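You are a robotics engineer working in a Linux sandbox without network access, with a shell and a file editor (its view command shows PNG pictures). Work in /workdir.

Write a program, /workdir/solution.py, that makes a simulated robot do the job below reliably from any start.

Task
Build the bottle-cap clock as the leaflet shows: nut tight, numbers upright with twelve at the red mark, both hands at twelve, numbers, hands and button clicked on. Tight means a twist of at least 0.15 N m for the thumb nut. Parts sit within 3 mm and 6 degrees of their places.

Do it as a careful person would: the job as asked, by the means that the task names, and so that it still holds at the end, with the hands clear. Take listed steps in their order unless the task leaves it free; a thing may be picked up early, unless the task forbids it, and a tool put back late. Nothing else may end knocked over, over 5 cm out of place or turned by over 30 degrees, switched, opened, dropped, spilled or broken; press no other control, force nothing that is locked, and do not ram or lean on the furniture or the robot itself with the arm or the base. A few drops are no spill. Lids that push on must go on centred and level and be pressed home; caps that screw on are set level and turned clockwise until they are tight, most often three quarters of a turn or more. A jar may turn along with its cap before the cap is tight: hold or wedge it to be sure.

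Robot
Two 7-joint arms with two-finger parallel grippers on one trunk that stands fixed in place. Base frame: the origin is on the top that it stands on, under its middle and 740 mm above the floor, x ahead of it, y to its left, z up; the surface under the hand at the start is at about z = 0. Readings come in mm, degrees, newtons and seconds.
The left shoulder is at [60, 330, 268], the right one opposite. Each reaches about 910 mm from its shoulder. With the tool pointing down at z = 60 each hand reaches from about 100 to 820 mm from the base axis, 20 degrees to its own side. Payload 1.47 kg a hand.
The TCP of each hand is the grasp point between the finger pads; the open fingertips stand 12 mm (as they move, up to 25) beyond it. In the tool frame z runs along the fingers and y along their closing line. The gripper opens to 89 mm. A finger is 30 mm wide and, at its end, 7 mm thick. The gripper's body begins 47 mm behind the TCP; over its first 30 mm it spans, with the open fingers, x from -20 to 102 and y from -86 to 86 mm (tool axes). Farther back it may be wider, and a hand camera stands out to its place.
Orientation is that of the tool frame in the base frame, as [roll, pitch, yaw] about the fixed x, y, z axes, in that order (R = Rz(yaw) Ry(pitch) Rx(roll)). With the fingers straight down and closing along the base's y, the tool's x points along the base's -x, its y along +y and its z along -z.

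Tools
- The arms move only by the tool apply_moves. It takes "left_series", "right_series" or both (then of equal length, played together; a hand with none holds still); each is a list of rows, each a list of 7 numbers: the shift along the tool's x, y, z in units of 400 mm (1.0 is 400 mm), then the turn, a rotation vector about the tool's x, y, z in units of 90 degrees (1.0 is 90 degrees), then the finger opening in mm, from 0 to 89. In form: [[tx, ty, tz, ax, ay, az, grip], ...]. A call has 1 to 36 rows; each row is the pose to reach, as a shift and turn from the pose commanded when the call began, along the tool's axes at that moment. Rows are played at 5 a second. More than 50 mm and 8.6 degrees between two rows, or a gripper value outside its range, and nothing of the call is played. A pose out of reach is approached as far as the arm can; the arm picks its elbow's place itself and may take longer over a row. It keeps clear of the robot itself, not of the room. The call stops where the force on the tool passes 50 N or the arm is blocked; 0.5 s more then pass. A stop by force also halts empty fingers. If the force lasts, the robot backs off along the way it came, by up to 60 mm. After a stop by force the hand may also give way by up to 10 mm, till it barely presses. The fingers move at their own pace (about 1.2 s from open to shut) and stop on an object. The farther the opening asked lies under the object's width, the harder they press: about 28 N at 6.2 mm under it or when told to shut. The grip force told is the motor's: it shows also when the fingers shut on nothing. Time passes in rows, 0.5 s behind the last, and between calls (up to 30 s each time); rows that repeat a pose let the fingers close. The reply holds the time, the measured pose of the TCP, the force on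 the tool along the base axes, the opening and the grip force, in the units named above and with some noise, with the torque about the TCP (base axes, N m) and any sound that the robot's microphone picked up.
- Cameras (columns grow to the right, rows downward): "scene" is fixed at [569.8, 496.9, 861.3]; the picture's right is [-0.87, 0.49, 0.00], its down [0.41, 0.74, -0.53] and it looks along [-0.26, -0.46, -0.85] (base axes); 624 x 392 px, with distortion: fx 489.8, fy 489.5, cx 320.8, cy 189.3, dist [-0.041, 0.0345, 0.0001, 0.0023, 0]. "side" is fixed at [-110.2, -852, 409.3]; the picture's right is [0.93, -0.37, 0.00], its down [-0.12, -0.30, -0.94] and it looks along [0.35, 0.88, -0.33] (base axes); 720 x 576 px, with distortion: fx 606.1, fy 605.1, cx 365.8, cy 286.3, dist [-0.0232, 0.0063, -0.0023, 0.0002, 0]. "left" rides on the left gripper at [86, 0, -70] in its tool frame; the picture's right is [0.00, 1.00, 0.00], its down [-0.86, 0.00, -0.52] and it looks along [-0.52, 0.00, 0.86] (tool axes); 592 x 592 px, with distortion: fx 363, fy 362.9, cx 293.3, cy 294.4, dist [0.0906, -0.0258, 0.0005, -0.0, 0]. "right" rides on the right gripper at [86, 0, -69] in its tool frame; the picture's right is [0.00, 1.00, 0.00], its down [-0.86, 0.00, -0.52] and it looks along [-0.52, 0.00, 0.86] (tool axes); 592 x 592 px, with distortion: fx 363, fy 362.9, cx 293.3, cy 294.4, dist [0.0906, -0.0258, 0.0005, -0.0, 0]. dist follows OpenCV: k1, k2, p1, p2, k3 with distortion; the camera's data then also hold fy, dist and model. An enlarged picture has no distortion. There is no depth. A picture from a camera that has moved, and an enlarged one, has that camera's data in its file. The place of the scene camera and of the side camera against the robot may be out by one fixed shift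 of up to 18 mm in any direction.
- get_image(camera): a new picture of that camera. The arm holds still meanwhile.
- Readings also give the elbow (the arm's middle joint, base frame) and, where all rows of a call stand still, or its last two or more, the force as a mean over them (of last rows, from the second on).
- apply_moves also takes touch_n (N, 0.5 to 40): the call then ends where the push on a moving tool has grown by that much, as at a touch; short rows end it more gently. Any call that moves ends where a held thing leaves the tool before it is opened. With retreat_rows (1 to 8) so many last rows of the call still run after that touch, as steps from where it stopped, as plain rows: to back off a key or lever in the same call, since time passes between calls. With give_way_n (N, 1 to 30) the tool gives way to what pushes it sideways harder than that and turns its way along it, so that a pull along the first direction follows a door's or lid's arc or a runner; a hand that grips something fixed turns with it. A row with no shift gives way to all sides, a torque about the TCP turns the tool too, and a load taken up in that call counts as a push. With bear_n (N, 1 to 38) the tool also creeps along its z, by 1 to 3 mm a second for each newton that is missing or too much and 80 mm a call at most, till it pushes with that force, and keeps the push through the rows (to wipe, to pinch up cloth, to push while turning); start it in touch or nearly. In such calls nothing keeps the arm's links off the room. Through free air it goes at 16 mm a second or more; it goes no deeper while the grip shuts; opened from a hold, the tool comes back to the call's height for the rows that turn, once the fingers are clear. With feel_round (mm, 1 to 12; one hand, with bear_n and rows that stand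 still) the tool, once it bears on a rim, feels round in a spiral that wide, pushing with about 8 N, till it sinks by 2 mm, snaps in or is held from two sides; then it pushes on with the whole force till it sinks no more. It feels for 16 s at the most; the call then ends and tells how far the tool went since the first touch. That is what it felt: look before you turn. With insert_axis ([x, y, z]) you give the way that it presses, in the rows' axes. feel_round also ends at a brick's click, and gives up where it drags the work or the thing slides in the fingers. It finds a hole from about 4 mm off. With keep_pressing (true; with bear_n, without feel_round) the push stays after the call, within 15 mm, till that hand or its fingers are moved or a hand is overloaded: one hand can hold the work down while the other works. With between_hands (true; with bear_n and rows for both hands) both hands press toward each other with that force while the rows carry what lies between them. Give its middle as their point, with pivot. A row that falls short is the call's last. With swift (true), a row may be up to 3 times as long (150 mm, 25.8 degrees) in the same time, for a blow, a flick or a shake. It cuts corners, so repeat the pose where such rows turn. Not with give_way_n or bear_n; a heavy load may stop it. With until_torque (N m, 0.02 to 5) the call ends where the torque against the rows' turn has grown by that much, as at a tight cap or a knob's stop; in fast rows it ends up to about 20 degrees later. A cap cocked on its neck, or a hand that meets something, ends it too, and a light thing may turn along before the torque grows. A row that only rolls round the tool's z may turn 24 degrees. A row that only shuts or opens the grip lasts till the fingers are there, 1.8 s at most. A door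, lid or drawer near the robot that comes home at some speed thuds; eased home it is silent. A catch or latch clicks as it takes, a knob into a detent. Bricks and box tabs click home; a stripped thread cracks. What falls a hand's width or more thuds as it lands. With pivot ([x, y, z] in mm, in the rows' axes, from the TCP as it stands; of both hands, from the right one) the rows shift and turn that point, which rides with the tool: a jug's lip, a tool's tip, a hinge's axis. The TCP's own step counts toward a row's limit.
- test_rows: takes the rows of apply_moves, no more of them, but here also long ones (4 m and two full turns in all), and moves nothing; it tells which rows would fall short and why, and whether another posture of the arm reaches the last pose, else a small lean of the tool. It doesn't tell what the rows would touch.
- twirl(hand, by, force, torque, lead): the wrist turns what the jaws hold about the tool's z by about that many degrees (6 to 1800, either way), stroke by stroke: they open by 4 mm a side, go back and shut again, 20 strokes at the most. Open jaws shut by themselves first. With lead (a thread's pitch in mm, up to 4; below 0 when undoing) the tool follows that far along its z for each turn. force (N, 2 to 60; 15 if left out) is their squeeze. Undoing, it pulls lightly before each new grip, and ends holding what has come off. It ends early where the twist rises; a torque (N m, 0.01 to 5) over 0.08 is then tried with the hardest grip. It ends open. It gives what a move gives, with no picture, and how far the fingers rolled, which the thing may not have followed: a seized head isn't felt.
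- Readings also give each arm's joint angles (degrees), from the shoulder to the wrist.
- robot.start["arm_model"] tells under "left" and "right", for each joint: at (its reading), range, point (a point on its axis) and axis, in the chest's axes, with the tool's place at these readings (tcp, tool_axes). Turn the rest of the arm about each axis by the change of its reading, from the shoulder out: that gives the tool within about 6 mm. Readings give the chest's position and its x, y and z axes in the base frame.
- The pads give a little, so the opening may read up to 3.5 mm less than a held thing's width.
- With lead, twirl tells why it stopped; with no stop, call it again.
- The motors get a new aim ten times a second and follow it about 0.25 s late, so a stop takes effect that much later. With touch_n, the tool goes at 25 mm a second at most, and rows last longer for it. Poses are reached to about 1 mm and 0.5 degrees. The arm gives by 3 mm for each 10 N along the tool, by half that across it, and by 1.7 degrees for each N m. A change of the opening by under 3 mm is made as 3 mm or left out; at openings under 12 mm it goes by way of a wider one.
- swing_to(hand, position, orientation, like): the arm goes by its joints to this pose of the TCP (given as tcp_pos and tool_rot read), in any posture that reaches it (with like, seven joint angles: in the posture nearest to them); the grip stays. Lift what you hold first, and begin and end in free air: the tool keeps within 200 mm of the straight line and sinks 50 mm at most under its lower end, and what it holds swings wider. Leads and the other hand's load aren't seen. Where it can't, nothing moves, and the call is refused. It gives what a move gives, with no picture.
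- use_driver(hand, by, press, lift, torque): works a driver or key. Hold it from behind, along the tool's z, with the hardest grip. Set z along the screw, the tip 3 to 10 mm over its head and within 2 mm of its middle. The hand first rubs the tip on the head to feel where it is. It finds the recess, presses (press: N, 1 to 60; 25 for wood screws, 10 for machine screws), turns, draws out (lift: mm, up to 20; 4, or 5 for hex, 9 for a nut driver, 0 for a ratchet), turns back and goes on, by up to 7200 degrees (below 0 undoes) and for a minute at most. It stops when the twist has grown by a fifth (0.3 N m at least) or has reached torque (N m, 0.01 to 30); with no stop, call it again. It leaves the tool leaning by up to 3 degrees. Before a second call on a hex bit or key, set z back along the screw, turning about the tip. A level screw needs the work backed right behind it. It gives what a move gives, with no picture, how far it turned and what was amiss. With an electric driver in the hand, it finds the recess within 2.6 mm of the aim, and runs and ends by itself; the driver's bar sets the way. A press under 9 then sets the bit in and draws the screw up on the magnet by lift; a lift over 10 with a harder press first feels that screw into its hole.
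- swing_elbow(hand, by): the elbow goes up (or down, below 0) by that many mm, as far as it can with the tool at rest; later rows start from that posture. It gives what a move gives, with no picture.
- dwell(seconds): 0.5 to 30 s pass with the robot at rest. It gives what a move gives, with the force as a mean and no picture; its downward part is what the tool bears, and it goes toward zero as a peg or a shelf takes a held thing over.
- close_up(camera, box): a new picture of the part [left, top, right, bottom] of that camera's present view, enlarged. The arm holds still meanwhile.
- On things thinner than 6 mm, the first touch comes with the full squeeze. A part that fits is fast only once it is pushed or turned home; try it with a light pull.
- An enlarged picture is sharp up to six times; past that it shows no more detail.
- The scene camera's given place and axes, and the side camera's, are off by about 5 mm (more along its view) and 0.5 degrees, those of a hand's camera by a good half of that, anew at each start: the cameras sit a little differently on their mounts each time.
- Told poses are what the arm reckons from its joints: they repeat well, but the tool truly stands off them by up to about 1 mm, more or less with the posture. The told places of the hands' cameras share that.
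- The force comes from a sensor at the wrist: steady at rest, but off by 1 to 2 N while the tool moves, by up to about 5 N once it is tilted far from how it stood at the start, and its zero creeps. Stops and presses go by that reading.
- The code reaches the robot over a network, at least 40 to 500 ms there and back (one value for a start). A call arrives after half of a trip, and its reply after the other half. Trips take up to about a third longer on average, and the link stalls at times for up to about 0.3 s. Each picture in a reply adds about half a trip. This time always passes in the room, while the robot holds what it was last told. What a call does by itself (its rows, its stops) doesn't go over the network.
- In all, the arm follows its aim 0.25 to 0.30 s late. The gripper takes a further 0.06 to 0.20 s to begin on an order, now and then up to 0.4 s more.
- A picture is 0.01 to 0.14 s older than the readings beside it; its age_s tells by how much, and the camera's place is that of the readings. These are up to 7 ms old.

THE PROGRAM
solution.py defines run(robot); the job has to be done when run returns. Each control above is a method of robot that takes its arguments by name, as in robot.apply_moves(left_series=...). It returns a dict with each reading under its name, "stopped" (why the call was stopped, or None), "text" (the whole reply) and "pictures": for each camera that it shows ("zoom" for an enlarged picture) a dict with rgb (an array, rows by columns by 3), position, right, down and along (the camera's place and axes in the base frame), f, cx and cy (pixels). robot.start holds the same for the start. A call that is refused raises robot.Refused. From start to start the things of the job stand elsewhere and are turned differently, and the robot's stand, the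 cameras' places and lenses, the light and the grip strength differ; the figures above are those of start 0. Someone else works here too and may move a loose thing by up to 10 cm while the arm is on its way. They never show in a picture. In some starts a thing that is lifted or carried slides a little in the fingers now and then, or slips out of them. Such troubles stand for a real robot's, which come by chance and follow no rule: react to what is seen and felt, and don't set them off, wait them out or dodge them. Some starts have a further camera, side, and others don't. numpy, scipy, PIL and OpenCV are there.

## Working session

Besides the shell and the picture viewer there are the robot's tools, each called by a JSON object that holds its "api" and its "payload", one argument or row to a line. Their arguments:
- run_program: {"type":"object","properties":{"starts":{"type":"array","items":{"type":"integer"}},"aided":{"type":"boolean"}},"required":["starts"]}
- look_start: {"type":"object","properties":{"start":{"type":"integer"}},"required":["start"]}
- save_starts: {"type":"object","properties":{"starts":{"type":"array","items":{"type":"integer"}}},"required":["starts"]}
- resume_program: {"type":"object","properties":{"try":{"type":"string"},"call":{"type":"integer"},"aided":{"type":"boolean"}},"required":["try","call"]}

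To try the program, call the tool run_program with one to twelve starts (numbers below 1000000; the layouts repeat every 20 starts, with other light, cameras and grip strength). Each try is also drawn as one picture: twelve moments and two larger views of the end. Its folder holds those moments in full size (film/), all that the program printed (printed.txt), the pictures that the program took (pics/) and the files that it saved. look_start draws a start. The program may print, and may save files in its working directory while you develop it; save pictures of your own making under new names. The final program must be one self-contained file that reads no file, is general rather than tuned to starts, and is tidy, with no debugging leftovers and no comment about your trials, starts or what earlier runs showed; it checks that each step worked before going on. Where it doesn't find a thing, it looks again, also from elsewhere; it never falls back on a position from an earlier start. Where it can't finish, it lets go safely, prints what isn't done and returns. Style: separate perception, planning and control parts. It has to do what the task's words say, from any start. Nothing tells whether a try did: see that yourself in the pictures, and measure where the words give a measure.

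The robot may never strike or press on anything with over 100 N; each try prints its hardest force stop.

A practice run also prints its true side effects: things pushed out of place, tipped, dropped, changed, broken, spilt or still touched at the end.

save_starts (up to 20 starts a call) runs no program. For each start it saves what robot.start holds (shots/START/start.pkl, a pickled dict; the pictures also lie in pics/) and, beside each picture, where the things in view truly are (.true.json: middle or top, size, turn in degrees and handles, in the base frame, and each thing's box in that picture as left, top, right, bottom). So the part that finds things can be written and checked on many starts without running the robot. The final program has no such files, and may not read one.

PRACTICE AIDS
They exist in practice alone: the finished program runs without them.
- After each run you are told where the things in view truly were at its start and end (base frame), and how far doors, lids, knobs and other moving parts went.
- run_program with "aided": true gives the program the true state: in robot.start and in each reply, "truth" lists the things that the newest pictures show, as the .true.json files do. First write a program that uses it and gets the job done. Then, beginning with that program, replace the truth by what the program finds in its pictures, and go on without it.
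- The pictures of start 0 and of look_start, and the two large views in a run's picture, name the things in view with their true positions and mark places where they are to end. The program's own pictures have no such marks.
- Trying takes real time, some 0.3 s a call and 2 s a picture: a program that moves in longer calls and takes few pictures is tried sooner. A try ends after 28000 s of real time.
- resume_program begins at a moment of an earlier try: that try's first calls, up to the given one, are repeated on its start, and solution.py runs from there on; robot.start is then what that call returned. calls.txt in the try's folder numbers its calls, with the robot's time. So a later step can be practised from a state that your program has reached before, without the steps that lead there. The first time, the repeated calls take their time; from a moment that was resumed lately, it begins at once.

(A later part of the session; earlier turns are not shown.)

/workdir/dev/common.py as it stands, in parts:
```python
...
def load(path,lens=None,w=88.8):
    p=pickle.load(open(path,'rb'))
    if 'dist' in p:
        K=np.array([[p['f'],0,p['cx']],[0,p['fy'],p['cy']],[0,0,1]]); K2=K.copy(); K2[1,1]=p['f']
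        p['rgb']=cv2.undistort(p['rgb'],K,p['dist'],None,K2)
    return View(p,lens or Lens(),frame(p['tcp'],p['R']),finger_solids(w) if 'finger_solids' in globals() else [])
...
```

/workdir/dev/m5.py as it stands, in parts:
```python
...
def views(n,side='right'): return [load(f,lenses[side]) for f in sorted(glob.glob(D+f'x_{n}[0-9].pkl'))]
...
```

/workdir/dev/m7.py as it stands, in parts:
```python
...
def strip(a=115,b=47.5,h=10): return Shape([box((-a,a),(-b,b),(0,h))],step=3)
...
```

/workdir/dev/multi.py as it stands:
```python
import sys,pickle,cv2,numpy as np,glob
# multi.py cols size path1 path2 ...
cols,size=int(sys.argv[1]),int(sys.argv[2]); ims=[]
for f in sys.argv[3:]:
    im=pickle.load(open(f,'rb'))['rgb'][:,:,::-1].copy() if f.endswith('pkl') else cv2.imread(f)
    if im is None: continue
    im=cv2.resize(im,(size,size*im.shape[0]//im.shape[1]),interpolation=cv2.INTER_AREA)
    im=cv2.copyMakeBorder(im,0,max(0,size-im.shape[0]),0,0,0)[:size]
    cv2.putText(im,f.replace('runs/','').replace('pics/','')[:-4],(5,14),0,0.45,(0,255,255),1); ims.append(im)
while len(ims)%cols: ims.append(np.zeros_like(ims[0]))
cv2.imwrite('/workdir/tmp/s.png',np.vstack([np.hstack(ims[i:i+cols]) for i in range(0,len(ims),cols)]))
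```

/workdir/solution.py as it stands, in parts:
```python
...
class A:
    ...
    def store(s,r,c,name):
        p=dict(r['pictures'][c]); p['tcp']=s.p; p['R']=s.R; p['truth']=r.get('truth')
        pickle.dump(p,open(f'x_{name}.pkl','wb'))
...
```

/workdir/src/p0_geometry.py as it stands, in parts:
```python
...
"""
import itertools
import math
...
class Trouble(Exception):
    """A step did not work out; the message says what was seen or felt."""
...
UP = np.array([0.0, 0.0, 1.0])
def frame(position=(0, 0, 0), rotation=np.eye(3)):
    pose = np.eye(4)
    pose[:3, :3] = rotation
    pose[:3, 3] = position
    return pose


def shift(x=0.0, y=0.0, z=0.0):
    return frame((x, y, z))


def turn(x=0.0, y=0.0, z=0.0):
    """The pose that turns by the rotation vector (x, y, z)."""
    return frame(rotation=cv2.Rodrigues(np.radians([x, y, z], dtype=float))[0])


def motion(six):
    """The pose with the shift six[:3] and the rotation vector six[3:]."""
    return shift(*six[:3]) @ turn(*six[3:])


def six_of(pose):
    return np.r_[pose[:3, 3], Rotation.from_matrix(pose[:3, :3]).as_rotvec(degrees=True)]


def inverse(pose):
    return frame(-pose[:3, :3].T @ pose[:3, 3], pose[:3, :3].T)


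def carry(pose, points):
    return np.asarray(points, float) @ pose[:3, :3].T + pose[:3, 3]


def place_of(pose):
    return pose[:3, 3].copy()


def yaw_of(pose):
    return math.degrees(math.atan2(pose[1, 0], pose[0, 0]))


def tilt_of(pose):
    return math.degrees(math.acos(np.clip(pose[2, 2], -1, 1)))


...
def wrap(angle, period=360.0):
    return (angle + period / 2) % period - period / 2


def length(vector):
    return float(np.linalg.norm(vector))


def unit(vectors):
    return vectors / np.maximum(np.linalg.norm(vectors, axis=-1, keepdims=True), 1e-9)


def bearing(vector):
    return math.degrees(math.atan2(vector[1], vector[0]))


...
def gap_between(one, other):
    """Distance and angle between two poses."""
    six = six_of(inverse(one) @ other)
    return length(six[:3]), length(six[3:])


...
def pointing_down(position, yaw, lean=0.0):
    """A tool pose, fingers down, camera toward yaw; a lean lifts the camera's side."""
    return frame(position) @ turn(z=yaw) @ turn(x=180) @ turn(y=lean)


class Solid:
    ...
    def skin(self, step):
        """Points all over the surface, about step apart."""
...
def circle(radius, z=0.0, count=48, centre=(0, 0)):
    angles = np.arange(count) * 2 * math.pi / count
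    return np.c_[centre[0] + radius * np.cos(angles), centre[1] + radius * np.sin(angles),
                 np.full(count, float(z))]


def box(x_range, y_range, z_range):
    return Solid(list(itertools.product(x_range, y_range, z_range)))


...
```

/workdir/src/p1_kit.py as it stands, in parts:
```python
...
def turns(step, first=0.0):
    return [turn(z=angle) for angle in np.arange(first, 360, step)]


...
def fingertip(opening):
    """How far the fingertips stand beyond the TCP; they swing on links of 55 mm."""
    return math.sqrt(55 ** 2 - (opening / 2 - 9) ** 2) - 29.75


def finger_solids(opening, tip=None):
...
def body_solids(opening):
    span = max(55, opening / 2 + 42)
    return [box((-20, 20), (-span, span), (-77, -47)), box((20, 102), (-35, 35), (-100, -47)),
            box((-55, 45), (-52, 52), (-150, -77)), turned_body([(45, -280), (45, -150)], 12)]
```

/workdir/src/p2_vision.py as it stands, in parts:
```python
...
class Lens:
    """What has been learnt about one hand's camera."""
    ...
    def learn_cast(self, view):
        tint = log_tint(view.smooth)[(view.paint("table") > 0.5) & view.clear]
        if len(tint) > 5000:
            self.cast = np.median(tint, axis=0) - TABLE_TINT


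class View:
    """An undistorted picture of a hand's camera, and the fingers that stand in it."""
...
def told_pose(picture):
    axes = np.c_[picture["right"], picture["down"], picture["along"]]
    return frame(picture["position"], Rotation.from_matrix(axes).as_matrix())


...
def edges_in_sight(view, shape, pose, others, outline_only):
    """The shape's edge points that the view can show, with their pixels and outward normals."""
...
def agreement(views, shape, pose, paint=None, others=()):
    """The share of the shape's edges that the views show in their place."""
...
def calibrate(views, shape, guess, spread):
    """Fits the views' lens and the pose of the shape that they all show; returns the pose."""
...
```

View /workdir/runs/009_start5/film.png

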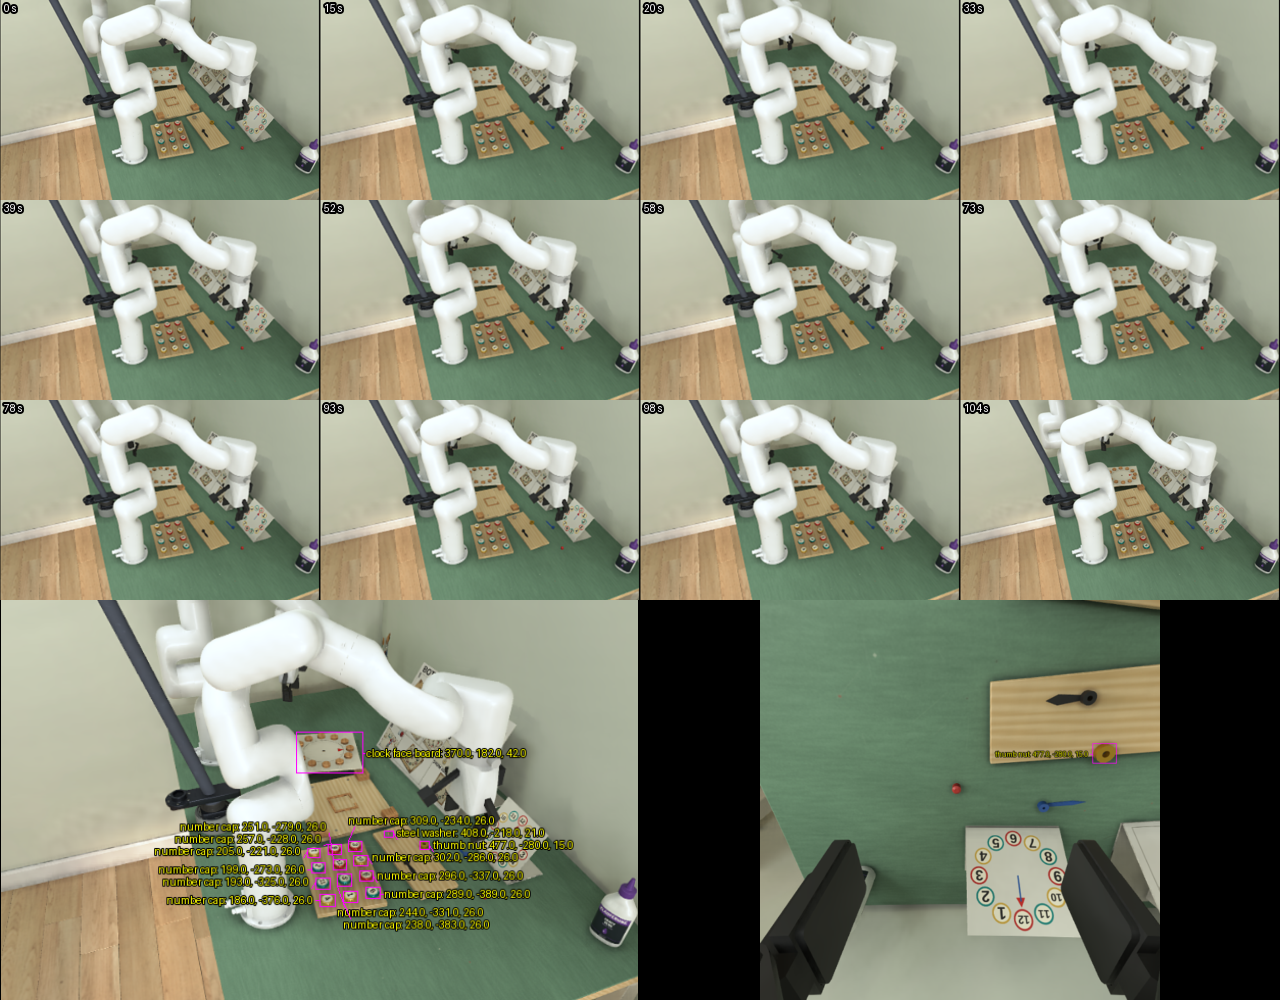

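```bash
cd /workdir && cat > src/p4_planning.py <<'EOF'


# ---------------------------------------------------------------------------
# Planning: what an arm reaches, what is in the way, and how to take a part
# ---------------------------------------------------------------------------

GRASP_ROOM, RELEASE_ROOM = 8.0, 4.0
HOVER = 35.0


class Chain:
    """The joints of one arm, as the robot describes them."""

    def __init__(self, start, side):
        model = start["arm_model"][side]
        chest = frame(start["chest position"], np.array(start["chest axes"]).T)
        self.rest, self.limits = np.array(model["at"]), np.array(model["range"])
        self.points = carry(chest, model["point"])
        self.axes = unit(np.array(model["axis"]) @ chest[:3, :3].T)
        self.tool = chest @ frame(model["tcp"], Rotation.from_matrix(np.array(model["tool_axes"]).T).as_matrix())
        self.foot = self.points[0] * (1, 1, 0)
        self.roll_sense = -np.sign(self.axes[6] @ self.tool[:3, 2])

    def forward(self, angles):
        """The tool's pose, and a point on each joint's axis with that axis."""
        swings = Rotation.from_rotvec(self.axes * (angles - self.rest)[:, None], degrees=True).as_matrix()
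        pose, points, axes = np.eye(4), [], []
        for point, axis, swing in zip(self.points, self.axes, swings):
            points.append(carry(pose, point))
            axes.append(pose[:3, :3] @ axis)
            pose = pose @ frame(point - swing @ point, swing)
        return pose @ self.tool, np.array(points), np.array(axes)

    def solve(self, tool):
        """Joint angles for a tool pose, with the elbow up and room to spare; None out of reach."""
        azimuth, *_, roll = self.polar(tool)
        angles = np.array([azimuth * self.axes[0, 2], 0, 0, 110, 0, 70, self.roll_sense * roll])
        spare = np.array([5, 5, 5, 4, 5, 5, 10])
        for _ in range(30):
            pose, points, axes = self.forward(angles)
            miss = np.r_[(place_of(tool) - place_of(pose)) / 300, np.radians(six_of(tool @ inverse(pose))[3:])]
            if length(miss) < 1e-3:
                return angles
            slopes = np.vstack([np.cross(axes, place_of(pose) - points).T / 300, axes.T])
            slopes[:, 2] = 0
            step = slopes.T @ np.linalg.solve(slopes @ slopes.T + 1e-4 * np.eye(6), miss)
            angles = angles + np.degrees(step) * min(1, 0.5 / np.abs(step).max())
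            angles = np.clip(angles, self.limits[:, 0] + spare, self.limits[:, 1] - spare)
        return None

    def polar(self, tool, angles=None):
        """A tool pose as azimuth, radius and height about the foot, two angles of lean and the roll."""
        x, y, z = place_of(tool) - self.foot
        azimuth = bearing((x, y))
        local = turn(z=-azimuth) @ tool @ turn(x=180)
        lean = unit(np.cross(UP, local[:3, 2])) * tilt_of(local)
        roll = yaw_of(turn(*-lean) @ local)
        if angles is not None:
            roll = self.roll_sense * angles[6] + wrap(roll - self.roll_sense * angles[6])
        return np.array([azimuth, math.hypot(x, y), z, lean[0], lean[1], roll])

    def from_polar(self, values):
        azimuth, radius, z, lean_x, lean_y, roll = values
        return (frame(self.foot) @ turn(z=azimuth) @ shift(radius, 0, z) @ turn(lean_x, lean_y)
                @ turn(z=roll) @ turn(x=180))


@dataclass
class Cloud:
    """Points on a moving thing, each with the room that it needs."""
    points: np.ndarray
    radii: np.ndarray

    @staticmethod
    def around(solids, step, radius):
        points = np.vstack([solid.skin(step) for solid in solids])
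        return Cloud(points, np.full(len(points), float(radius)))

    def moved(self, pose):
        return Cloud(carry(pose, self.points), self.radii)

    def __add__(self, other):
        return Cloud(np.vstack([self.points, other.points]), np.r_[self.radii, other.radii])

    def clearance(self, obstacles, enough=12.0):
        """The least distance to the table and the obstacles, up to enough."""
        least = min(enough, (self.points[:, 2] - self.radii).min())
        low = self.points - (self.radii + enough)[:, None]
        high = self.points + (self.radii + enough)[:, None]
        lowest, highest = low.min(axis=0), high.max(axis=0)
        for solid in obstacles:
            if np.all(solid.low < highest) and np.all(solid.high > lowest):
                near = np.flatnonzero(low[:, 2] < solid.high[2])
                near = near[np.all((low[near] < solid.high) & (high[near] > solid.low), axis=1)]
                if len(near):
                    least = min(least, (solid.distance(self.points[near]) - self.radii[near]).min())
        return least


@functools.lru_cache(maxsize=None)
def finger_cloud(opening, room=0):
    """The fingers at an opening, and opened by room from there."""
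    clouds = [Cloud.around(finger_solids(width, fingertip(opening)), 2.5, 0) for width in {opening, opening + room}]
    cloud = functools.reduce(Cloud.__add__, clouds)
    behind = fingertip(opening) - cloud.points[:, 2]
    keep = (behind < 12) | (np.arange(len(behind)) % 5 == 0)
    return Cloud(cloud.points[keep], np.interp(behind[keep], (12, 30), (0, 4)))


@functools.lru_cache(maxsize=None)
def body_cloud(opening):
    return Cloud.around(body_solids(opening), 12, 8)


@functools.lru_cache(maxsize=None)
def part_cloud(part):
    return Cloud.around(part.shape.solids, max(2.0, np.ptp(part.corners) / 25), 0)


def arm_fits(chain, tool, opening, obstacles):
    """Whether the arm can hold the tool there with its body, wrist and forearm clear."""
    if body_cloud(round(opening)).moved(tool).clearance(obstacles) < 0:
        return False
    angles = chain.solve(tool)
    if angles is None:
        return False
    points = chain.forward(angles)[1]
    forearm = Cloud(np.linspace(points[3], points[5], 8), np.full(8, 62.0))
    return forearm.clearance([solid for solid in obstacles if solid.distance(chain.foot + UP) > 0]) >= 0


def tool_fits(chain, tool, opening, obstacles):
    return (finger_cloud(round(opening)).moved(tool).clearance(obstacles) > 8
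            and arm_fits(chain, tool, opening, obstacles))


def routes(chain, start, angles, goal, cloud, obstacles):
    """Clear ways between two tool poses, lowest first: up, round the arm's foot and down."""
    first, last = chain.polar(start, angles), chain.polar(goal, chain.solve(goal))
    change = np.abs(last - first)
    count = max(1, math.ceil(max(change[0] * max(first[1], last[1]) / 1400, change[1] / 25, *(change[3:] / 10))))
    wanted = min(10, *(cloud.moved(pose).clearance(obstacles) - 1 for pose in (start, goal)))
    for rise, bulge in itertools.product((0, 20, 45, 80, 130, 200), (0, 60, -60)):
        way = np.linspace(first, last, count + 1)
        way[:, 2] = max(first[2], last[2]) + rise
        way[:, 1] += bulge * np.sin(np.linspace(0, math.pi, count + 1))
        poses = [chain.from_polar(values) for values in way]
        if all(cloud.moved(pose).clearance(obstacles) >= wanted for pose in poses):
            yield poses + [goal]


@dataclass
class Plan:
    """How to move a part: the tool's pose on it, and where it is to end."""
    chain: Chain
    grasp: np.ndarray
    target: np.ndarray
    room: float


def grasp_on(part, hold, lean, aside=0.0, depth=0.0):
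    """The tool's pose on the part; the middle of its band lies aside on the pads and depth behind their tips."""
    return (hold @ shift(z=np.mean(part.band)) @ turn(x=180) @ turn(y=lean)
            @ shift(x=-aside, z=depth - fingertip(part.width)))


@functools.lru_cache(maxsize=None)
def seatings(part, lean):
    """Places for the part on the pads as (cost, aside, depth), those that hold it best first."""
    line = np.linspace((0, 0, part.band[0]), (0, 0, part.band[1]), 12)
    options = []
    for aside, depth in itertools.product((0, -5, 5, -9, 9, -11.5, 11.5), np.arange(-1, 8, 0.75)):
        x, _, z = carry(inverse(grasp_on(part, np.eye(4), lean, aside, depth)), line).T
        inside = np.minimum(PAD_HALF_WIDTH - np.abs(x), fingertip(part.width) - z)
        held = np.clip(inside / 2.5, 0, 1).mean()
        if held > 0.35:
            options.append((2 * (1 - held) + 0.03 * abs(aside) + 0.02 * depth, aside, depth))
    return sorted(options)


def fixed_targets(part, seat):
    """The poses in which a part is rightly seated."""
    poses = [seat @ spin for spin in turns(part.period)]
    return lambda chain, grasp: [(0, pose) for pose in poses]


def plan_moves(chains, part, source, targets, obstacles):
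    """Yields plans for taking a part from its source to one of the targets, the best first.

    targets(chain, grasp) lists (cost, pose of the part). Candidates are only
    checked in full when they come to the head of the queue.
    """
    queue, order = [], itertools.count()
    for chain, (index, hold), lean in itertools.product(chains, enumerate(part.holds), range(-180, 180, 10)):
        grasp = grasp_on(part, hold, lean)
        if strain(chain, source @ grasp) < 3.5:
            for cost, target in targets(chain, grasp):
                cost += strain(chain, source @ grasp) + strain(chain, target @ grasp) + hindrance(part, hold)
                queue.append((cost, next(order), (chain, index, lean, target)))
    heapq.heapify(queue)
    reached = {}

    def reaches(chain, tool):
        key = chain, np.round(tool, 1).tobytes()
        if key not in reached:
            reached[key] = all(arm_fits(chain, shift(z=z) @ tool, part.width + GRASP_ROOM, obstacles)
                               for z in (0, HOVER + 15))
        return reached[key]

    while queue:
        cost, _, entry = heapq.heappop(queue)
        if isinstance(entry, Plan):
            yield entry
            continue
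        chain, index, lean, target = entry
        grasp = grasp_on(part, part.holds[index], lean)
        if reaches(chain, source @ grasp) and reaches(chain, target @ grasp):
            best = best_seating(part, part.holds[index], lean, source, target, obstacles)
            if best:
                heapq.heappush(queue, (cost + best[0], next(order), Plan(chain, best[1], target, best[2])))


def strain(chain, tool):
    """A cost for tool poses that lean, roll far or lie near the ends of the arm's reach."""
    offset = place_of(tool) - chain.foot
    roll = abs(wrap(yaw_of(tool) - bearing(offset)))
    radius = length(offset[:2])
    return (tilt_of(tool @ turn(x=180)) / 15 + 0.3 * (roll / 180) ** 2
            + max(radius - 620, 250 - radius, 0) / 150)


def hindrance(part, hold):
    """A cost for holds in which the camera sees little of a hand's blade."""
    return 0.3 * abs(hold[1, 0]) if part in (HOUR_HAND, MINUTE_HAND) else 0


def best_seating(part, hold, lean, source, target, obstacles):
    """The firmest clear grasp with this hold and lean, as (cost, grasp, room to open); or None."""
    middle = carry(hold, (0, 0, np.mean(part.band)))
    own = [solid for solid in part.shape.solids if solid.distance(middle) > 0]
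    width, best = round(part.width), None
    tips = np.array([(x, y * width / 2, fingertip(width)) for x in (-16, 16) for y in (-1, 1)])
    for cost, aside, depth in seatings(part, lean):
        if best and cost >= best[0]:
            break
        grasp = grasp_on(part, hold, lean, aside, depth)
        if min(carry(pose @ grasp, tips)[:, 2].min() for pose in (source, target)) < 0.8:
            continue
        spare = min([solid.distance(carry(grasp, finger_cloud(width, RELEASE_ROOM).points)).min() for solid in own]
                    + [finger_cloud(width, RELEASE_ROOM).moved(target @ grasp).clearance(obstacles, 2.0)])
        for extra, room in ((0, GRASP_ROOM), (0.5, RELEASE_ROOM)):
            if spare < 0.7:
                break
            least = min(spare, finger_cloud(width, room).moved(source @ grasp).clearance(obstacles, 2.0))
            total = cost + extra + 0.8 * (2 - least)
            if least >= 0.7 and (best is None or total < best[0]):
                best = total, grasp, room
    return best
EOF
cat > src/p5_control.py <<'EOF'


# ---------------------------------------------------------------------------
# Control: one arm with its fingers and its camera
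# ---------------------------------------------------------------------------

class Arm:
    def __init__(self, robot, side):
        self.robot, self.side = robot, side
        self.chain = Chain(robot.start, side)
        self.lens = Lens()
        self.load = None
        self.note(robot.start)
        self.opening = min(self.width, 89.0)
        self.camera = robot.start["pictures"][side]
        self.mount = inverse(self.tool) @ told_pose(self.camera)

    def note(self, reply):
        rotation = Rotation.from_euler("xyz", reply[f"{self.side}_tool_rot"], degrees=True)
        self.tool = frame(reply[f"{self.side}_tcp_pos"], rotation.as_matrix())
        self.angles = np.array(reply[f"{self.side}_joint angles"])
        self.force = np.array(reply[f"{self.side}_contact_force"])
        self.width = reply[f"{self.side}_gripper_width"]
        self.reply = reply
        return reply

    def rows(self, poses):
        sixes = [six_of(inverse(self.tool) @ pose) / (400, 400, 400, 90, 90, 90) for pose in poses]
        return {f"{self.side}_series": [[*map(float, six), float(self.opening)] for six in sixes]}

    def play(self, poses, pace=40.0, rest=0, **options):
        """Moves through the poses, pace mm a row at most; tells why it was stopped, if it was."""
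        steps = subdivide([self.tool, *poses], pace)
        steps += steps[-1:] * rest
        while steps:
            count = 1
            while count < min(len(steps), 36) and gap_between(self.tool, steps[count])[1] < 165:
                count += 1
            self.note(self.robot.apply_moves(**self.rows(steps[:count]), **options))
            if self.reply["stopped"]:
                return self.reply["stopped"]
            steps = steps[count:]
        return None

    def can_play(self, poses):
        spaced = poses[::math.ceil(len(poses) / 30)] + poses[-1:]
        steps = subdivide([self.tool, *spaced], 1e3, 1e3)
        turned = np.cumsum([np.zeros(3)] + [six_of(inverse(a) @ b)[3:] for a, b in zip([self.tool, *steps], steps)], axis=0)
        series = self.rows(steps)
        for row, near in zip(series[f"{self.side}_series"], turned[1:] / 90):
            if length(near - row[3:6]) > 2:
                row[3:6] = map(float, np.array(row[3:6]) - 4 * unit(np.array(row[3:6])))
        return "fall short" not in self.robot.test_rows(**series)["text"]

    def move(self, pose, pace=40.0, rest=1):
        stopped = self.play([pose], pace, rest)
        if stopped or gap_between(self.tool, pose)[0] > 4:
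            raise Trouble(f"the {self.side} arm did not get to its pose: {stopped or 'it fell short'}")

    def settle(self, pose, tolerance=0.25):
        """Moves to a pose, and corrects what the readings show of a miss."""
        for _ in range(5):
            self.move(pose, pace=20)
            distance, angle = gap_between(self.tool, pose)
            if distance < tolerance and angle < tolerance:
                break

    def travel(self, goal, obstacles, pace=40.0):
        cloud = finger_cloud(round(self.width)) + body_cloud(round(self.width))
        if self.load:
            cloud += part_cloud(self.load.part).moved(self.load.hold)
        for way in itertools.islice(routes(self.chain, self.tool, self.angles, goal, cloud, obstacles), 6):
            if self.can_play(way):
                stopped = self.play(way, pace, rest=1)
                if stopped:
                    raise Trouble(f"the {self.side} arm was stopped on its way: {stopped}")
                if gap_between(self.tool, goal)[0] < 4:
                    return
                break
        raise Trouble(f"the {self.side} arm found no clear way")

    def swing(self, goal):
        """Goes by the joints, through free air, and ends with the elbow up."""
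        angles = self.chain.solve(goal)
        if angles is None:
            raise Trouble(f"a pose is out of the {self.side} arm's reach")
        orientation = Rotation.from_matrix(goal[:3, :3]).as_euler("xyz", degrees=True)
        self.note(self.robot.swing_to(hand=self.side, position=place_of(goal).tolist(),
                                      orientation=orientation.tolist(), like=angles.tolist()))
        self.wait()

    def wait(self, seconds=0.5):
        self.note(self.robot.dwell(seconds=seconds))

    def set_fingers(self, opening):
        self.opening = float(np.clip(opening, 0, 89))
        self.play([self.tool], rest=1)

    def look(self, point=None, size=None):
        """A view of a field size mm wide around a point, or of all that the camera sees."""
        rows, columns = self.camera["rgb"].shape[:2]
        window = [0, 0, columns, rows]
        if point is not None:
            seen = carry(inverse(self.tool @ self.mount @ self.lens.offset), point)
            flat = seen[:2] / max(seen[2], 1.0)
            flat *= 1 + self.camera["dist"][0] * min(flat @ flat, 1.0)
            half = np.clip(self.camera["f"] * size / 2 / max(seen[2], 1.0), columns / 12, min(rows, columns) / 2)
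            middle = np.clip(flat * self.camera["f"] + (self.camera["cx"], self.camera["cy"]),
                             half, (columns - half, rows - half))
            window = [*(middle - half), *(middle + half)]
        picture = self.robot.close_up(camera=self.side, box=[float(edge) for edge in window])["pictures"]["zoom"]
        return View(picture, self.lens, self.tool, finger_solids(self.width))


@dataclass
class Load:
    """A part in the fingers, and its pose in the tool's frame."""
    part: Part
    hold: np.ndarray


def subdivide(poses, pace, sweep=8.0):
    """The poses after the first, with steps between them of at most pace mm and sweep degrees."""
    steps = []
    for before, after in zip(poses, poses[1:]):
        six = six_of(inverse(before) @ after)
        count = max(1, math.ceil(max(length(six[:3]) / pace, length(six[3:]) / sweep)))
        steps += [before @ motion(six * k / count) for k in range(1, count + 1)]
    return steps
EOF
sed -i 's/^import itertools$/import functools\nimport heapq\nimport itertools/' src/p0_geometry.py
cat > dev/build.sh <<'EOF'
#!/bin/bash
# build.sh [dev files...]  -> solution.py
cd /workdir; cat src/p*.py "$@" > solution.py; python3 -m py_compile solution.py && wc -l solution.py
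EOF
chmod +x dev/build.sh
cat > /tmp/t.py <<'EOF'
exec(open('/workdir/dev/common.py').read())
import time
S=pickle.load(open('shots/5/start.pkl','rb')); L=Chain(S,'left'); R=Chain(S,'right')
t=time.time(); print(L.solve(pointing_down((400,200,50),20)),R.solve(pointing_down((400,-200,50),120,30)),time.time()-t)
t=time.time(); print(len(finger_cloud(15,8).points),len(body_cloud(15).points),len(part_cloud(DIAL).points),time.time()-t)
cr=shift(344.6,-48.7,0); obs=[s.moved(cr) for s in CRADLE.solids]
for part,src,seat in ((MOVEMENT,shift(161.5,16.3,0)@turn(z=96),cr@shift(z=12)),(DIAL,shift(370,182,35)@turn(z=-13.5),cr@shift(z=28)),(WASHER,shift(408,-217,20),cr@shift(z=38)),(NUT,shift(476,-278,10),cr@shift(z=45)),(HOUR_HAND,shift(410,-317,10)@turn(z=-86),cr@shift(z=47))):
    t=time.time(); o=obs+[box((380,500),(-430,-190),(0,10))]
    p=next(plan_moves([L,R],part,src,fixed_targets(part,seat),o)); print(part.name,p.chain is L,p.chain.polar(src@p.grasp),p.chain.polar(p.target@p.grasp),'tip z',carry(p.grasp,(0,0,fingertip(part.width))),p.room,round(time.time()-t,2))
EOF
python3 /tmp/t.py
```

```text
[ 20.93   0.71   0.   150.68  -0.01  28.6   40.94] [   7.56    8.98    0.    140.48   37.4    49.53 -141.89] 0.0027556419372558594
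2312 1070 1044 0.1481170654296875
movement False [ 73.62 360.95  28.36  -0.    -0.    22.38] [ 44.64 400.36  40.36  -0.     0.   -44.64] tip z [ 0.  -0.   6.5] 8.0 0.55
board False [ 50.94 586.73  67.56  -0.     0.    -4.44] [ 34.03 429.42  60.56  -0.    -0.    25.97] tip z [ 71.01 -41.     7.45] 8.0 12.09
washer False [ 17.98 366.14  42.47  -0.     0.    -2.98] [ 44.64 400.36  60.47  -0.    -0.     0.36] tip z [ 0.  -0.  -2.7] 8.0 0.53
nut False [  7.12 419.5   37.71  -0.    -0.     7.88] [ 44.64 400.36  72.71  -0.    -0.     0.36] tip z [ 0.  -0.   2.5] 8.0 4.27
hour hand False [  2.13 350.51  37.73  -0.     0.   -88.13] [ 44.64 400.36  74.73  -0.     0.   -44.64] tip z [ 0.  -0.   2.5] 8.0 0.84
```

```bash
cd /workdir && python3 - <<'EOF'
s=open('src/p4_planning.py').read()
s=s.replace("np.arange(-1, 8, 0.75)","np.arange(-1, 8, 0.5)")
s=s.replace("heapq.heappush(queue, (cost + best[0], next(order)","heapq.heappush(queue, (cost + best[0] - 1.0, next(order)")
s=s.replace("clearance(obstacles, 2.0)","clearance(obstacles, 1.5)").replace("0.8 * (2 - least)","0.8 * (1.5 - least)")
open('src/p4_planning.py','w').write(s)
EOF
python3 /tmp/t.py
cat > dev/log.py <<'EOF'


# ---- development logging (not part of the final program) ----
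import pickle as _pk, time as _tm, traceback as _tb, os as _os
_LOG=open('log.txt','a'); _N=[0]; _T0=_tm.time()
def L(*a):
    print(*[np.round(x,2).tolist() if isinstance(x,np.ndarray) else (round(x,2) if isinstance(x,float) else x) for x in a],file=_LOG,flush=True)
def P6(p): return np.r_[place_of(p),yaw_of(p),tilt_of(p)]
_note=Arm.note
def _note2(self,reply):
    r=_note(self,reply)
    extra=[l for l in reply['text'].split('\n') if not l.startswith(('left_','right_','chest','time_s')) and 'joints allow' not in l and l.strip() and not l.startswith('truth')]
    if reply is not self.robot.start: L(' ',self.side[0],reply['time_s'],np.r_[place_of(self.tool),yaw_of(self.tool),180-tilt_of(self.tool)].round(1),'w',self.width,'F',self.force,*[e[:330] for e in extra])
    return r
Arm.note=_note2
_look=Arm.look
def _look2(self,point=None,size=None):
    v=_look(self,point,size); _N[0]+=1; v.n=_N[0]
    _pk.dump(dict(rgb=v.rgb.astype(np.uint8),f=v.focal,cx=v.centre[0],cy=v.centre[1],position=v.told[:3,3],right=v.told[:3,0],down=v.told[:3,1],along=v.told[:3,2],tcp=place_of(v.tool),R=v.tool[:3,:3],w=self.width,offset=self.lens.offset,cast=self.lens.cast,side=self.side),open(f'v{v.n:03d}.pkl','wb'))
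    L('  view',v.n,self.side[0])
    return v
Arm.look=_look2
def SHOW(v,items,tag=''):
    im=np.clip(v.rgb[:,:,::-1]*1.2,0,255).astype(np.uint8).copy()
    for shape,pose in items:
        for q in edges_in_sight(v,shape,pose,(),False)[1]: cv2.circle(im,(int(q[0]*16),int(q[1]*16)),14,(255,0,255),-1,cv2.LINE_AA,4)
    cv2.imwrite(f'o{v.n:03d}{tag}.jpg',im)
EOF
cat > dev/t1.py <<'EOF'

def calibrate_arm(arm,shape,guess,obstacles):
    centre=place_of(guess); az,radius,*_=arm.chain.polar(frame(centre))
    stand=np.array([az,min(radius,600),centre[2]+190,0,0,0.]); views=[]
    for roll,d in ((0,(0,0,0)),(125,(0,0,0)),(-125,(0,0,0)),(-60,(0,50,-70)),(0,(0,-50,-70))):
        arm.travel(arm.chain.from_polar(stand+np.r_[d,0,0,roll]),obstacles); views.append(arm.look(centre+(0,0,8),250))
    arm.lens.learn_cast(views[0])
    pose=calibrate(views,shape,guess,(8,8,0,0,0,3)); L('cal',arm.side,six_of(arm.lens.offset),P6(pose),agreement(views,shape,pose)); return pose
def refit(arm,shape,guess,size,spread,reaches,point=None,paint=None,name=''):
    v=arm.look(carry(guess,(shape.points.min(0)+shape.points.max(0))/2) if point is None else point,size)
    p=fit([v],shape,guess,spread,reaches,paint); L('fit',name,P6(p),'d',six_of(inverse(guess)@p),'agree',agreement([v],shape,p)); SHOW(v,[(shape,p)],name); return p
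def take(arm,part,src,plan,obs,size,spread=(3,3,.3,0,0,3),reaches=(3,2,1,.6,.4)):
    arm.opening=part.width+plan.room
    arm.travel(src@plan.grasp@shift(z=-(HOVER if part is not DIAL else 70)),obs)
    src=refit(arm,part.shape,src,size,spread,reaches,name='pick')
    pick=src@plan.grasp
    arm.play([pick@shift(z=-10)],touch_n=5); arm.settle(pick@shift(z=-10)); arm.play([pick],pace=3,touch_n=4); arm.settle(pick)
    hold=inverse(arm.tool)@src
    arm.set_fingers(part.width-8); arm.load=Load(part,hold)
    arm.move(shift(z=HOVER)@arm.tool,pace=10)
    return hold
def run(robot):
  try:
    A_,B_=Arm(robot,'left'),Arm(robot,'right')
    B_.swing(B_.chain.from_polar([-50,300,330,0,0,0])); A_.swing(A_.chain.from_polar([-20,340,260,0,0,0]))
    cr=shift(343,-48.7,0); mv=shift(161.5,16.3,0)@turn(z=96); bd=shift(370,182,35)@turn(z=-13.5)
    mk=lambda *it:[s.moved(p) for sh,p in it for s in sh.solids]
    bd=calibrate_arm(A_,DIAL.shape,bd,mk((DIAL.shape,bd)))
    obs=mk((CRADLE,cr),(DIAL.shape,bd))
    plan=next(plan_moves([A_.chain],MOVEMENT,mv,fixed_targets(MOVEMENT,cr@shift(z=12)),obs))
    hold=take(A_,MOVEMENT,mv,plan,obs+mk((MOVEMENT.shape,mv)),110)
    A_.travel(shift(z=45)@plan.target@plan.grasp,obs)
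    hold=inverse(A_.tool)@refit(A_,MOVEMENT.shape,A_.tool@hold,110,(2,2,.5,1,1,2),(2,1,.6,.4),name='held')
    cr=refit(A_,CRADLE,cr,330,(4,4,.3,0,0,2),(4,3,2,1,.6),name='cradle')
    goal=cr@shift(z=12)@inverse(hold); A_.settle(shift(z=8)@goal); A_.play([shift(z=-3)@goal],pace=2,touch_n=4); L('depth',six_of(inverse(goal)@A_.tool))
    A_.set_fingers(64); A_.load=None; A_.move(shift(z=70)@A_.tool,pace=20)
    mv=refit(A_,MOVEMENT.shape,cr@shift(z=12),110,(2,2,.3,0,0,2),(2,1,.6,.4),name='placed')
    obs=mk((CRADLE,cr),(MOVEMENT.shape,mv))
    plan=next(plan_moves([A_.chain],DIAL,bd,fixed_targets(DIAL,cr@shift(z=28)),obs))
    hold=take(A_,DIAL,bd,plan,obs+mk((DIAL.shape,bd)),260)
    hold=inverse(A_.tool)@refit(A_,DIAL.shape,A_.tool@hold,300,(2,2,3,3,3,2),(6,4,2,1,.6),name='held'); A_.load.hold=hold
    A_.travel(shift(z=55)@plan.target@inverse(hold),obs,pace=20)
    hold=inverse(A_.tool)@refit(A_,DIAL.shape,A_.tool@hold,300,(2,2,3,3,3,2),(6,4,2,1,.6),name='held')
    goal=cr@shift(z=28)@inverse(hold); A_.settle(shift(z=46)@goal); A_.play([shift(z=22)@goal],pace=2,touch_n=4); A_.settle(shift(z=22)@goal)
    A_.play([shift(z=-3)@goal],pace=2,touch_n=4); L('depth',six_of(inverse(goal)@A_.tool))
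    A_.set_fingers(34); A_.load=None; A_.move(shift(z=100)@A_.tool,pace=20)
    bd=refit(A_,DIAL.shape,cr@shift(z=28),260,(2,2,2,1,1,2),(3,2,1,.6),name='placed')
    A_.swing(A_.chain.from_polar([25,260,330,0,0,0]))
  except Exception: L(_tb.format_exc())
  L('real',_tm.time()-_T0)
EOF
dev/build.sh dev/log.py dev/t1.py
```

```text
[ 20.93   0.71   0.   150.68  -0.01  28.6   40.94] [   7.56    8.98    0.    140.48   37.4    49.53 -141.89] 0.002410888671875
2312 1070 1044 0.14866089820861816
movement False [ 73.62 360.95  28.11  -0.    -0.    22.38] [ 44.64 400.36  40.11  -0.     0.   -44.64] tip z [ 0.   -0.    6.25] 8.0 0.24
board False [ 50.94 586.73  66.81  -0.     0.    -4.44] [ 34.03 429.42  59.81  -0.    -0.    25.97] tip z [ 71.01 -41.     6.7 ] 8.0 0.66
washer False [ 17.98 366.14  42.47  -0.     0.    -2.98] [ 44.64 400.36  60.47  -0.    -0.     0.36] tip z [ 0.  -0.  -2.7] 8.0 0.44
nut False [  7.12 419.5   36.71  -0.    -0.     7.88] [ 44.64 400.36  71.71  -0.    -0.     0.36] tip z [ 0.  -0.   1.5] 8.0 0.34
hour hand False [  2.13 350.51  36.73  -0.     0.   -88.13] [ 44.64 400.36  73.73  -0.     0.   -44.64] tip z [ 0.  -0.   1.5] 8.0 0.24
1052 solution.py
```

{"api": "run_program", "payload": {
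  "starts": [5]
}}

```text
start 5: the program ran to its end; ended at 159 s after 88 calls; force stops 0; side effects: none; picture: runs/010_start5/film.png
truly, at the start (base frame, mm): clock movement middle [160.0, 28.0, 29.0], turned 6.0 degrees; clock face board middle [370.0, 182.0, 42.0], turned -103.0 degrees; steel washer middle [408.0, -218.0, 21.0], turned -86.0 degrees; number cap middle [205.0, -221.0, 26.0], turned -85.0 degrees; number cap middle [199.0, -273.0, 26.0], turned -122.0 degrees; number cap middle [193.0, -325.0, 26.0], turned -92.0 degrees; number cap middle [186.0, -376.0, 26.0], turned -67.0 degrees; number cap middle [257.0, -228.0, 26.0], turned -107.0 degrees; number cap middle [251.0, -279.0, 26.0], turned -79.0 degrees; number cap middle [244.0, -331.0, 26.0], turned -129.0 degrees; number cap middle [238.0, -383.0, 26.0], turned -89.0 degrees; number cap middle [309.0, -234.0, 26.0], turned -112.0 degrees; number cap middle [302.0, -286.0, 26.0], turned -73.0 degrees; number cap middle [296.0, -337.0, 26.0], turned -103.0 degrees; number cap middle [289.0, -389.0, 26.0], turned -62.0 degrees; thumb nut middle [477.0, -280.0, 15.0], turned 73.0 degrees
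truly, at the end (base frame, mm): clock movement middle [357.0, -51.0, 41.0], turned -90.0 degrees; clock face board middle [345.0, -50.0, 35.0], turned -90.0 degrees; steel washer middle [408.0, -218.0, 21.0], turned -86.0 degrees; number cap middle [205.0, -221.0, 26.0], turned -85.0 degrees; number cap middle [199.0, -273.0, 26.0], turned -122.0 degrees; number cap middle [193.0, -325.0, 26.0], turned -92.0 degrees; number cap middle [186.0, -376.0, 26.0], turned -67.0 degrees; number cap middle [257.0, -228.0, 26.0], turned -107.0 degrees; number cap middle [251.0, -279.0, 26.0], turned -79.0 degrees; number cap middle [244.0, -331.0, 26.0], turned -129.0 degrees; number cap middle [238.0, -383.0, 26.0], turned -89.0 degrees; number cap middle [309.0, -234.0, 26.0], turned -112.0 degrees; number cap middle [302.0, -286.0, 26.0], turned -73.0 degrees; number cap middle [296.0, -337.0, 26.0], turned -103.0 degrees; number cap middle [289.0, -389.0, 26.0], turned -62.0 degrees; thumb nut middle [477.0, -280.0, 15.0], turned 73.0 degrees
```

```bash
cd /workdir && cut -c1-260 runs/010_start5/log.txt
```

```text
  r 3.9 [252.9, -559.7, 330.2, -50.1, 0.2] w 88.7 F [0.1, 0.1, -0.3]
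  r 5.3 [252.9, -559.6, 330.2, -50.1, 0.2] w 88.7 F [0.2, 0.0, -0.2]
  l 9.0 [379.5, 213.9, 259.7, -20.0, 0.2] w 88.7 F [0.1, -0.2, 0.4]
  l 10.4 [379.6, 213.7, 259.8, -20.1, 0.2] w 88.7 F [0.1, -0.3, 0.4]
  l 12.8 [370.0, 182.2, 225.6, -25.4, 0.3] w 88.7 F [0.0, 0.2, 0.5]
  view 1 l
  l 20.5 [369.4, 181.9, 224.6, 99.5, 0.1] w 88.7 F [0.1, -0.1, 0.1]
  view 2 l
  l 29.5 [369.7, 181.7, 224.5, -64.1, 0.4] w 88.7 F [-0.2, 0.0, 0.3]
  l 34.5 [370.3, 182.0, 225.5, -150.4, 0.3] w 88.7 F [-0.1, 0.2, 0.3]
  view 3 l
  l 40.0 [415.4, 160.9, 154.7, -85.4, 0.3] w 88.7 F [0.2, 0.0, 0.3]
  view 4 l
  l 45.0 [324.4, 203.5, 154.3, -25.6, 0.0] w 88.7 F [0.2, 0.0, 0.4]
  view 5 l
cal left [2.87, -0.2, 2.31, -0.07, 0.07, 0.1] [370.11, 182.07, 35.0, -13.45, 0.0] 0.85
  l 51.6 [162.2, 16.2, 63.0, 6.0, 0.3] w 63.9 F [0.1, 0.2, 0.6]
  view 6 l
fit pick [160.77, 16.19, -0.33, 95.92, 0.0] d [-0.03, 0.74, -0.33, 0.0, 0.0, -0.08] agree 0.7
  l 54.1 [161.1, 16.2, 37.8, 6.0, 0.2] w 63.9 F [0.1, 0.2, 0.4]
  l 55.5 [160.2, 16.6, 37.9, 6.0, 0.3] w 63.9 F [0.0, -0.1, 0.4]
  l 56.9 [161.1, 15.2, 38.0, 6.0, 0.2] w 63.9 F [0.0, -0.1, 0.5]
  l 58.2 [160.3, 17.1, 37.5, 5.5, 0.2] w 63.9 F [0.1, -0.2, 0.4]
  l 59.5 [161.4, 15.2, 37.4, 6.0, 0.2] w 63.9 F [0.1, -0.1, 0.1]
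  l 60.9 [160.6, 16.8, 38.5, 6.0, 0.2] w 63.9 F [0.0, -0.1, -0.1]
  l 62.6 [160.9, 16.6, 27.7, 6.0, 0.2] w 63.9 F [0.1, 0.3, 0.4]
  l 64.0 [160.2, 15.8, 27.5, 6.0, 0.2] w 63.9 F [0.2, 0.2, 0.5]
  l 65.4 [161.4, 16.6, 27.8, 6.0, 0.2] w 63.9 F [0.3, 0.1, 0.4]
  l 66.7 [160.0, 16.2, 27.4, 5.5, 0.3] w 63.9 F [0.0, 0.0, 0.3]
  l 68.1 [161.0, 15.6, 28.7, 6.0, 0.2] w 63.9 F [0.1, 0.2, 0.2]
  l 69.4 [161.0, 16.0, 27.4, 6.0, 0.2] w 63.9 F [0.0, 0.3, 0.3]
  l 71.2 [161.0, 15.9, 27.6, 6.0, 0.2] w 56.1 F [-0.1, 0.2, 0.9]
  l 73.2 [160.8, 16.1, 62.3, 6.0, 0.2] w 56.1 F [0.2, 0.1, -0.7]
  l 80.0 [342.8, -48.4, 86.2, -89.9, 0.2] w 56.1 F [0.1, 0.1, -0.5]
  view 7 l
fit held [343.13, -47.3, 57.84, 0.18, 0.92] d [0.11, 1.08, -0.61, 1.32, -0.04, 0.16] agree 0.63
  view 8 l
fit cradle [345.07, -49.94, -0.78, -0.16, 0.0] d [2.07, -1.24, -0.78, 0.0, 0.0, -0.16] agree 0.57
  l 82.7 [344.5, -50.7, 47.2, -90.3, 1.1] w 56.1 F [0.2, 0.3, -0.3]
  l 84.1 [344.5, -50.7, 47.4, -90.3, 1.1] w 56.1 F [0.2, 0.1, -0.1]
  l 85.5 [345.7, -49.9, 48.0, -90.3, 1.1] w 56.1 F [0.0, 0.2, -0.1]
  l 86.9 [345.2, -50.9, 47.6, -90.3, 1.1] w 56.1 F [0.1, 0.3, -0.1]
  l 88.3 [344.1, -50.4, 47.1, -90.3, 1.1] w 56.1 F [0.1, 0.2, -0.3]
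  l 90.4 [344.8, -50.5, 39.9, -90.3, 1.0] w 56.1 F [0.1, 0.1, 1.0] stopped in row 6 (left hand): the force on the tool changed by as much as was asked; the commanded pose now lies on the row's line, as far along as the tool got
depth [-0.08, -0.03, -0.31, 0.14, -0.12, 0.06]
  l 92.2 [344.8, -50.5, 39.9, -89.8, 1.0] w 64.5 F [0.1, 0.0, 0.6]
  l 94.1 [344.8, -49.9, 110.0, -89.9, 1.0] w 64.5 F [0.2, 0.0, 0.1]
  view 9 l
fit placed [345.11, -50.28, 11.83, 0.16, 0.0] d [0.04, -0.33, 0.61, 0.0, 0.0, 0.31] agree 0.71
  l 98.5 [314.3, 122.2, 136.5, -43.5, 0.2] w 33.2 F [0.4, -0.1, 0.0]
  view 10 l
fit pick [370.17, 182.1, 34.94, -13.45, 0.0] d [0.05, 0.05, -0.06, 0.0, 0.0, -0.0] agree 0.85
  l 102.6 [313.8, 122.2, 76.2, -43.5, 0.2] w 33.2 F [0.1, -0.1, 0.4]
  l 103.9 [313.7, 122.5, 77.3, -43.5, 0.2] w 33.2 F [0.5, -0.1, 0.2]
  l 105.3 [314.0, 123.3, 76.1, -43.5, 0.3] w 33.2 F [0.0, -0.1, 0.6]
  l 106.8 [313.6, 122.2, 77.4, -43.5, 0.5] w 33.2 F [0.2, 0.3, 0.4]
  l 108.1 [313.8, 122.2, 76.3, -43.5, 0.2] w 33.2 F [0.0, 0.2, 0.4]
  l 109.4 [314.1, 123.3, 77.3, -43.5, 0.2] w 33.2 F [0.1, 0.2, 0.0]
  l 111.2 [313.3, 121.9, 66.2, -43.0, 0.2] w 33.2 F [0.2, -0.1, 0.4]
  l 112.5 [313.8, 123.0, 67.5, -43.7, 0.3] w 33.2 F [0.2, -0.1, 0.3]
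  l 113.8 [313.8, 123.1, 66.4, -43.7, 0.2] w 33.2 F [0.2, 0.1, 0.3]
  l 115.2 [314.4, 121.7, 66.5, -43.2, 0.2] w 33.2 F [0.3, 0.1, 0.2]
  l 116.5 [313.0, 122.9, 67.2, -43.2, 0.5] w 33.2 F [-0.1, 0.1, 0.1]
  l 118.1 [314.4, 122.9, 66.2, -43.7, 0.2] w 33.2 F [0.1, 0.6, 0.2]
  l 120.4 [314.3, 122.6, 66.3, -43.7, 0.3] w 25.1 F [-0.2, 0.4, 0.3]
  l 122.4 [314.3, 122.7, 101.7, -43.6, 0.4] w 25.1 F [0.1, 0.0, -1.8]
  view 11 l
fit held [370.55, 183.0, 70.27, -13.35, 0.18] d [0.46, 1.1, -0.02, 0.07, -0.06, 0.0] agree 0.91
  l 128.7 [303.6, -121.8, 113.0, -30.4, 0.2] w 25.1 F [0.5, 0.3, -1.6]
  view 12 l
fit held [344.1, -49.98, 81.57, -0.08, 0.14] d [-0.62, 0.28, -0.14, 0.01, 0.17, 0.06] agree 0.88
  l 130.6 [304.1, -121.0, 104.1, -30.5, 0.2] w 25.1 F [0.3, 0.4, -1.1]
  l 132.0 [304.8, -122.8, 104.7, -30.5, 0.2] w 25.1 F [0.2, 0.2, -1.4]
  l 133.4 [303.9, -121.2, 105.2, -30.5, 0.2] w 25.1 F [0.4, 0.2, -1.5]
  l 134.7 [304.9, -121.5, 104.7, -30.4, 0.6] w 25.1 F [0.4, 0.1, -1.4]
  l 136.0 [303.6, -121.6, 104.5, -30.5, 0.2] w 25.1 F [0.3, -0.1, -1.4]
  l 139.4 [305.6, -121.8, 80.4, -30.5, 0.5] w 25.1 F [0.1, -0.2, -1.6]
  l 140.7 [303.8, -121.6, 80.8, -30.5, 0.3] w 25.1 F [0.6, -0.1, -1.6]
  l 142.1 [304.7, -122.0, 81.3, -30.5, 0.4] w 25.1 F [0.5, -0.1, -1.1]
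  l 143.4 [304.7, -122.0, 80.8, -30.5, 0.2] w 25.1 F [0.4, 0.2, -1.3]
  l 144.8 [304.0, -121.1, 80.2, -30.5, 0.4] w 25.1 F [0.3, 0.1, -1.5]
  l 146.1 [304.6, -122.2, 80.5, -30.5, 0.4] w 25.1 F [0.2, 0.4, -1.4]
  l 149.9 [304.4, -121.5, 59.3, -30.5, 0.3] w 25.1 F [0.3, -0.3, -1.1] stopped in row 13 (left hand): the force on the tool changed by as much as was asked; the commanded pose now lies on the row's line, as far along as the tool got
depth [-0.1, -0.13, -0.62, 0.02, 0.06, 0.03]
  l 151.6 [304.3, -121.6, 59.0, -30.5, 0.2] w 34.1 F [0.2, 0.0, 0.3]
  l 154.0 [304.5, -121.1, 159.1, -30.5, 0.2] w 34.1 F [0.4, 0.0, -0.1]
  view 13 l
fit placed [345.26, -49.76, 28.11, 0.19, 0.11] d [0.18, 0.18, 0.89, -0.04, -0.11, 0.35] agree 0.85
  l 156.9 [294.8, 439.7, 329.8, 25.1, 0.4] w 34.1 F [0.5, -0.2, 0.4]
  l 158.3 [295.0, 439.7, 329.8, 25.0, 0.2] w 34.1 F [0.6, 0.0, 0.4]
real 78.13
```

```bash
cd /workdir && python3 dev/multi.py 4 400 runs/010_start5/o*.jpg && cat > dev/t2.py <<'EOF'

def run(robot):
    a=Arm(robot,'right'); b=Arm(robot,'left'); b.swing(b.chain.from_polar([25,260,330,0,0,0]))
    g=pointing_down((400,-100,150),20); a.swing(g)
    aim=np.zeros(6); base=None
    def go(d,n=1,rest=1,**kw):
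        rows=[[*(np.array(d[:3])*k/n/400),*(np.array(d[3:])*k/n/90),88.] for k in range(1,n+1)]
        r=robot.apply_moves(right_series=[[float(x) for x in r] for r in rows+rows[-1:]*rest],**kw); _note(a,r); aim[:]+=d
        print(np.round(aim[[0,1,2,5]],2),'err',np.round(six_of(inverse(g)@a.tool)-aim,2),'q',a.angles,file=_LOG)
    np.set_printoptions(suppress=True,linewidth=200)
    for i in range(2): go(np.zeros(6))
    for s,n in ((.05,4),(.2,6),(-.2,5),(.5,4),(-1,4)):
        L('x step',s)
        for i in range(n): go(np.r_[s,0,0,0,0,0])
    L('roll')
    for i in range(5): go(np.r_[0,0,0,0,0,.15])
    L('z slow')
    for i in range(5): go(np.r_[0,0,4,0,0,0],n=4)
    L('z touch')
    for i in range(3): go(np.r_[0,0,4,0,0,0],n=2,touch_n=4)
    L('rest')
    for i in range(3): go(np.r_[0,0,-4,0,0,0],n=1,rest=10)
EOF
dev/build.sh dev/log.py dev/t2.py
```

```text
1024 solution.py
```

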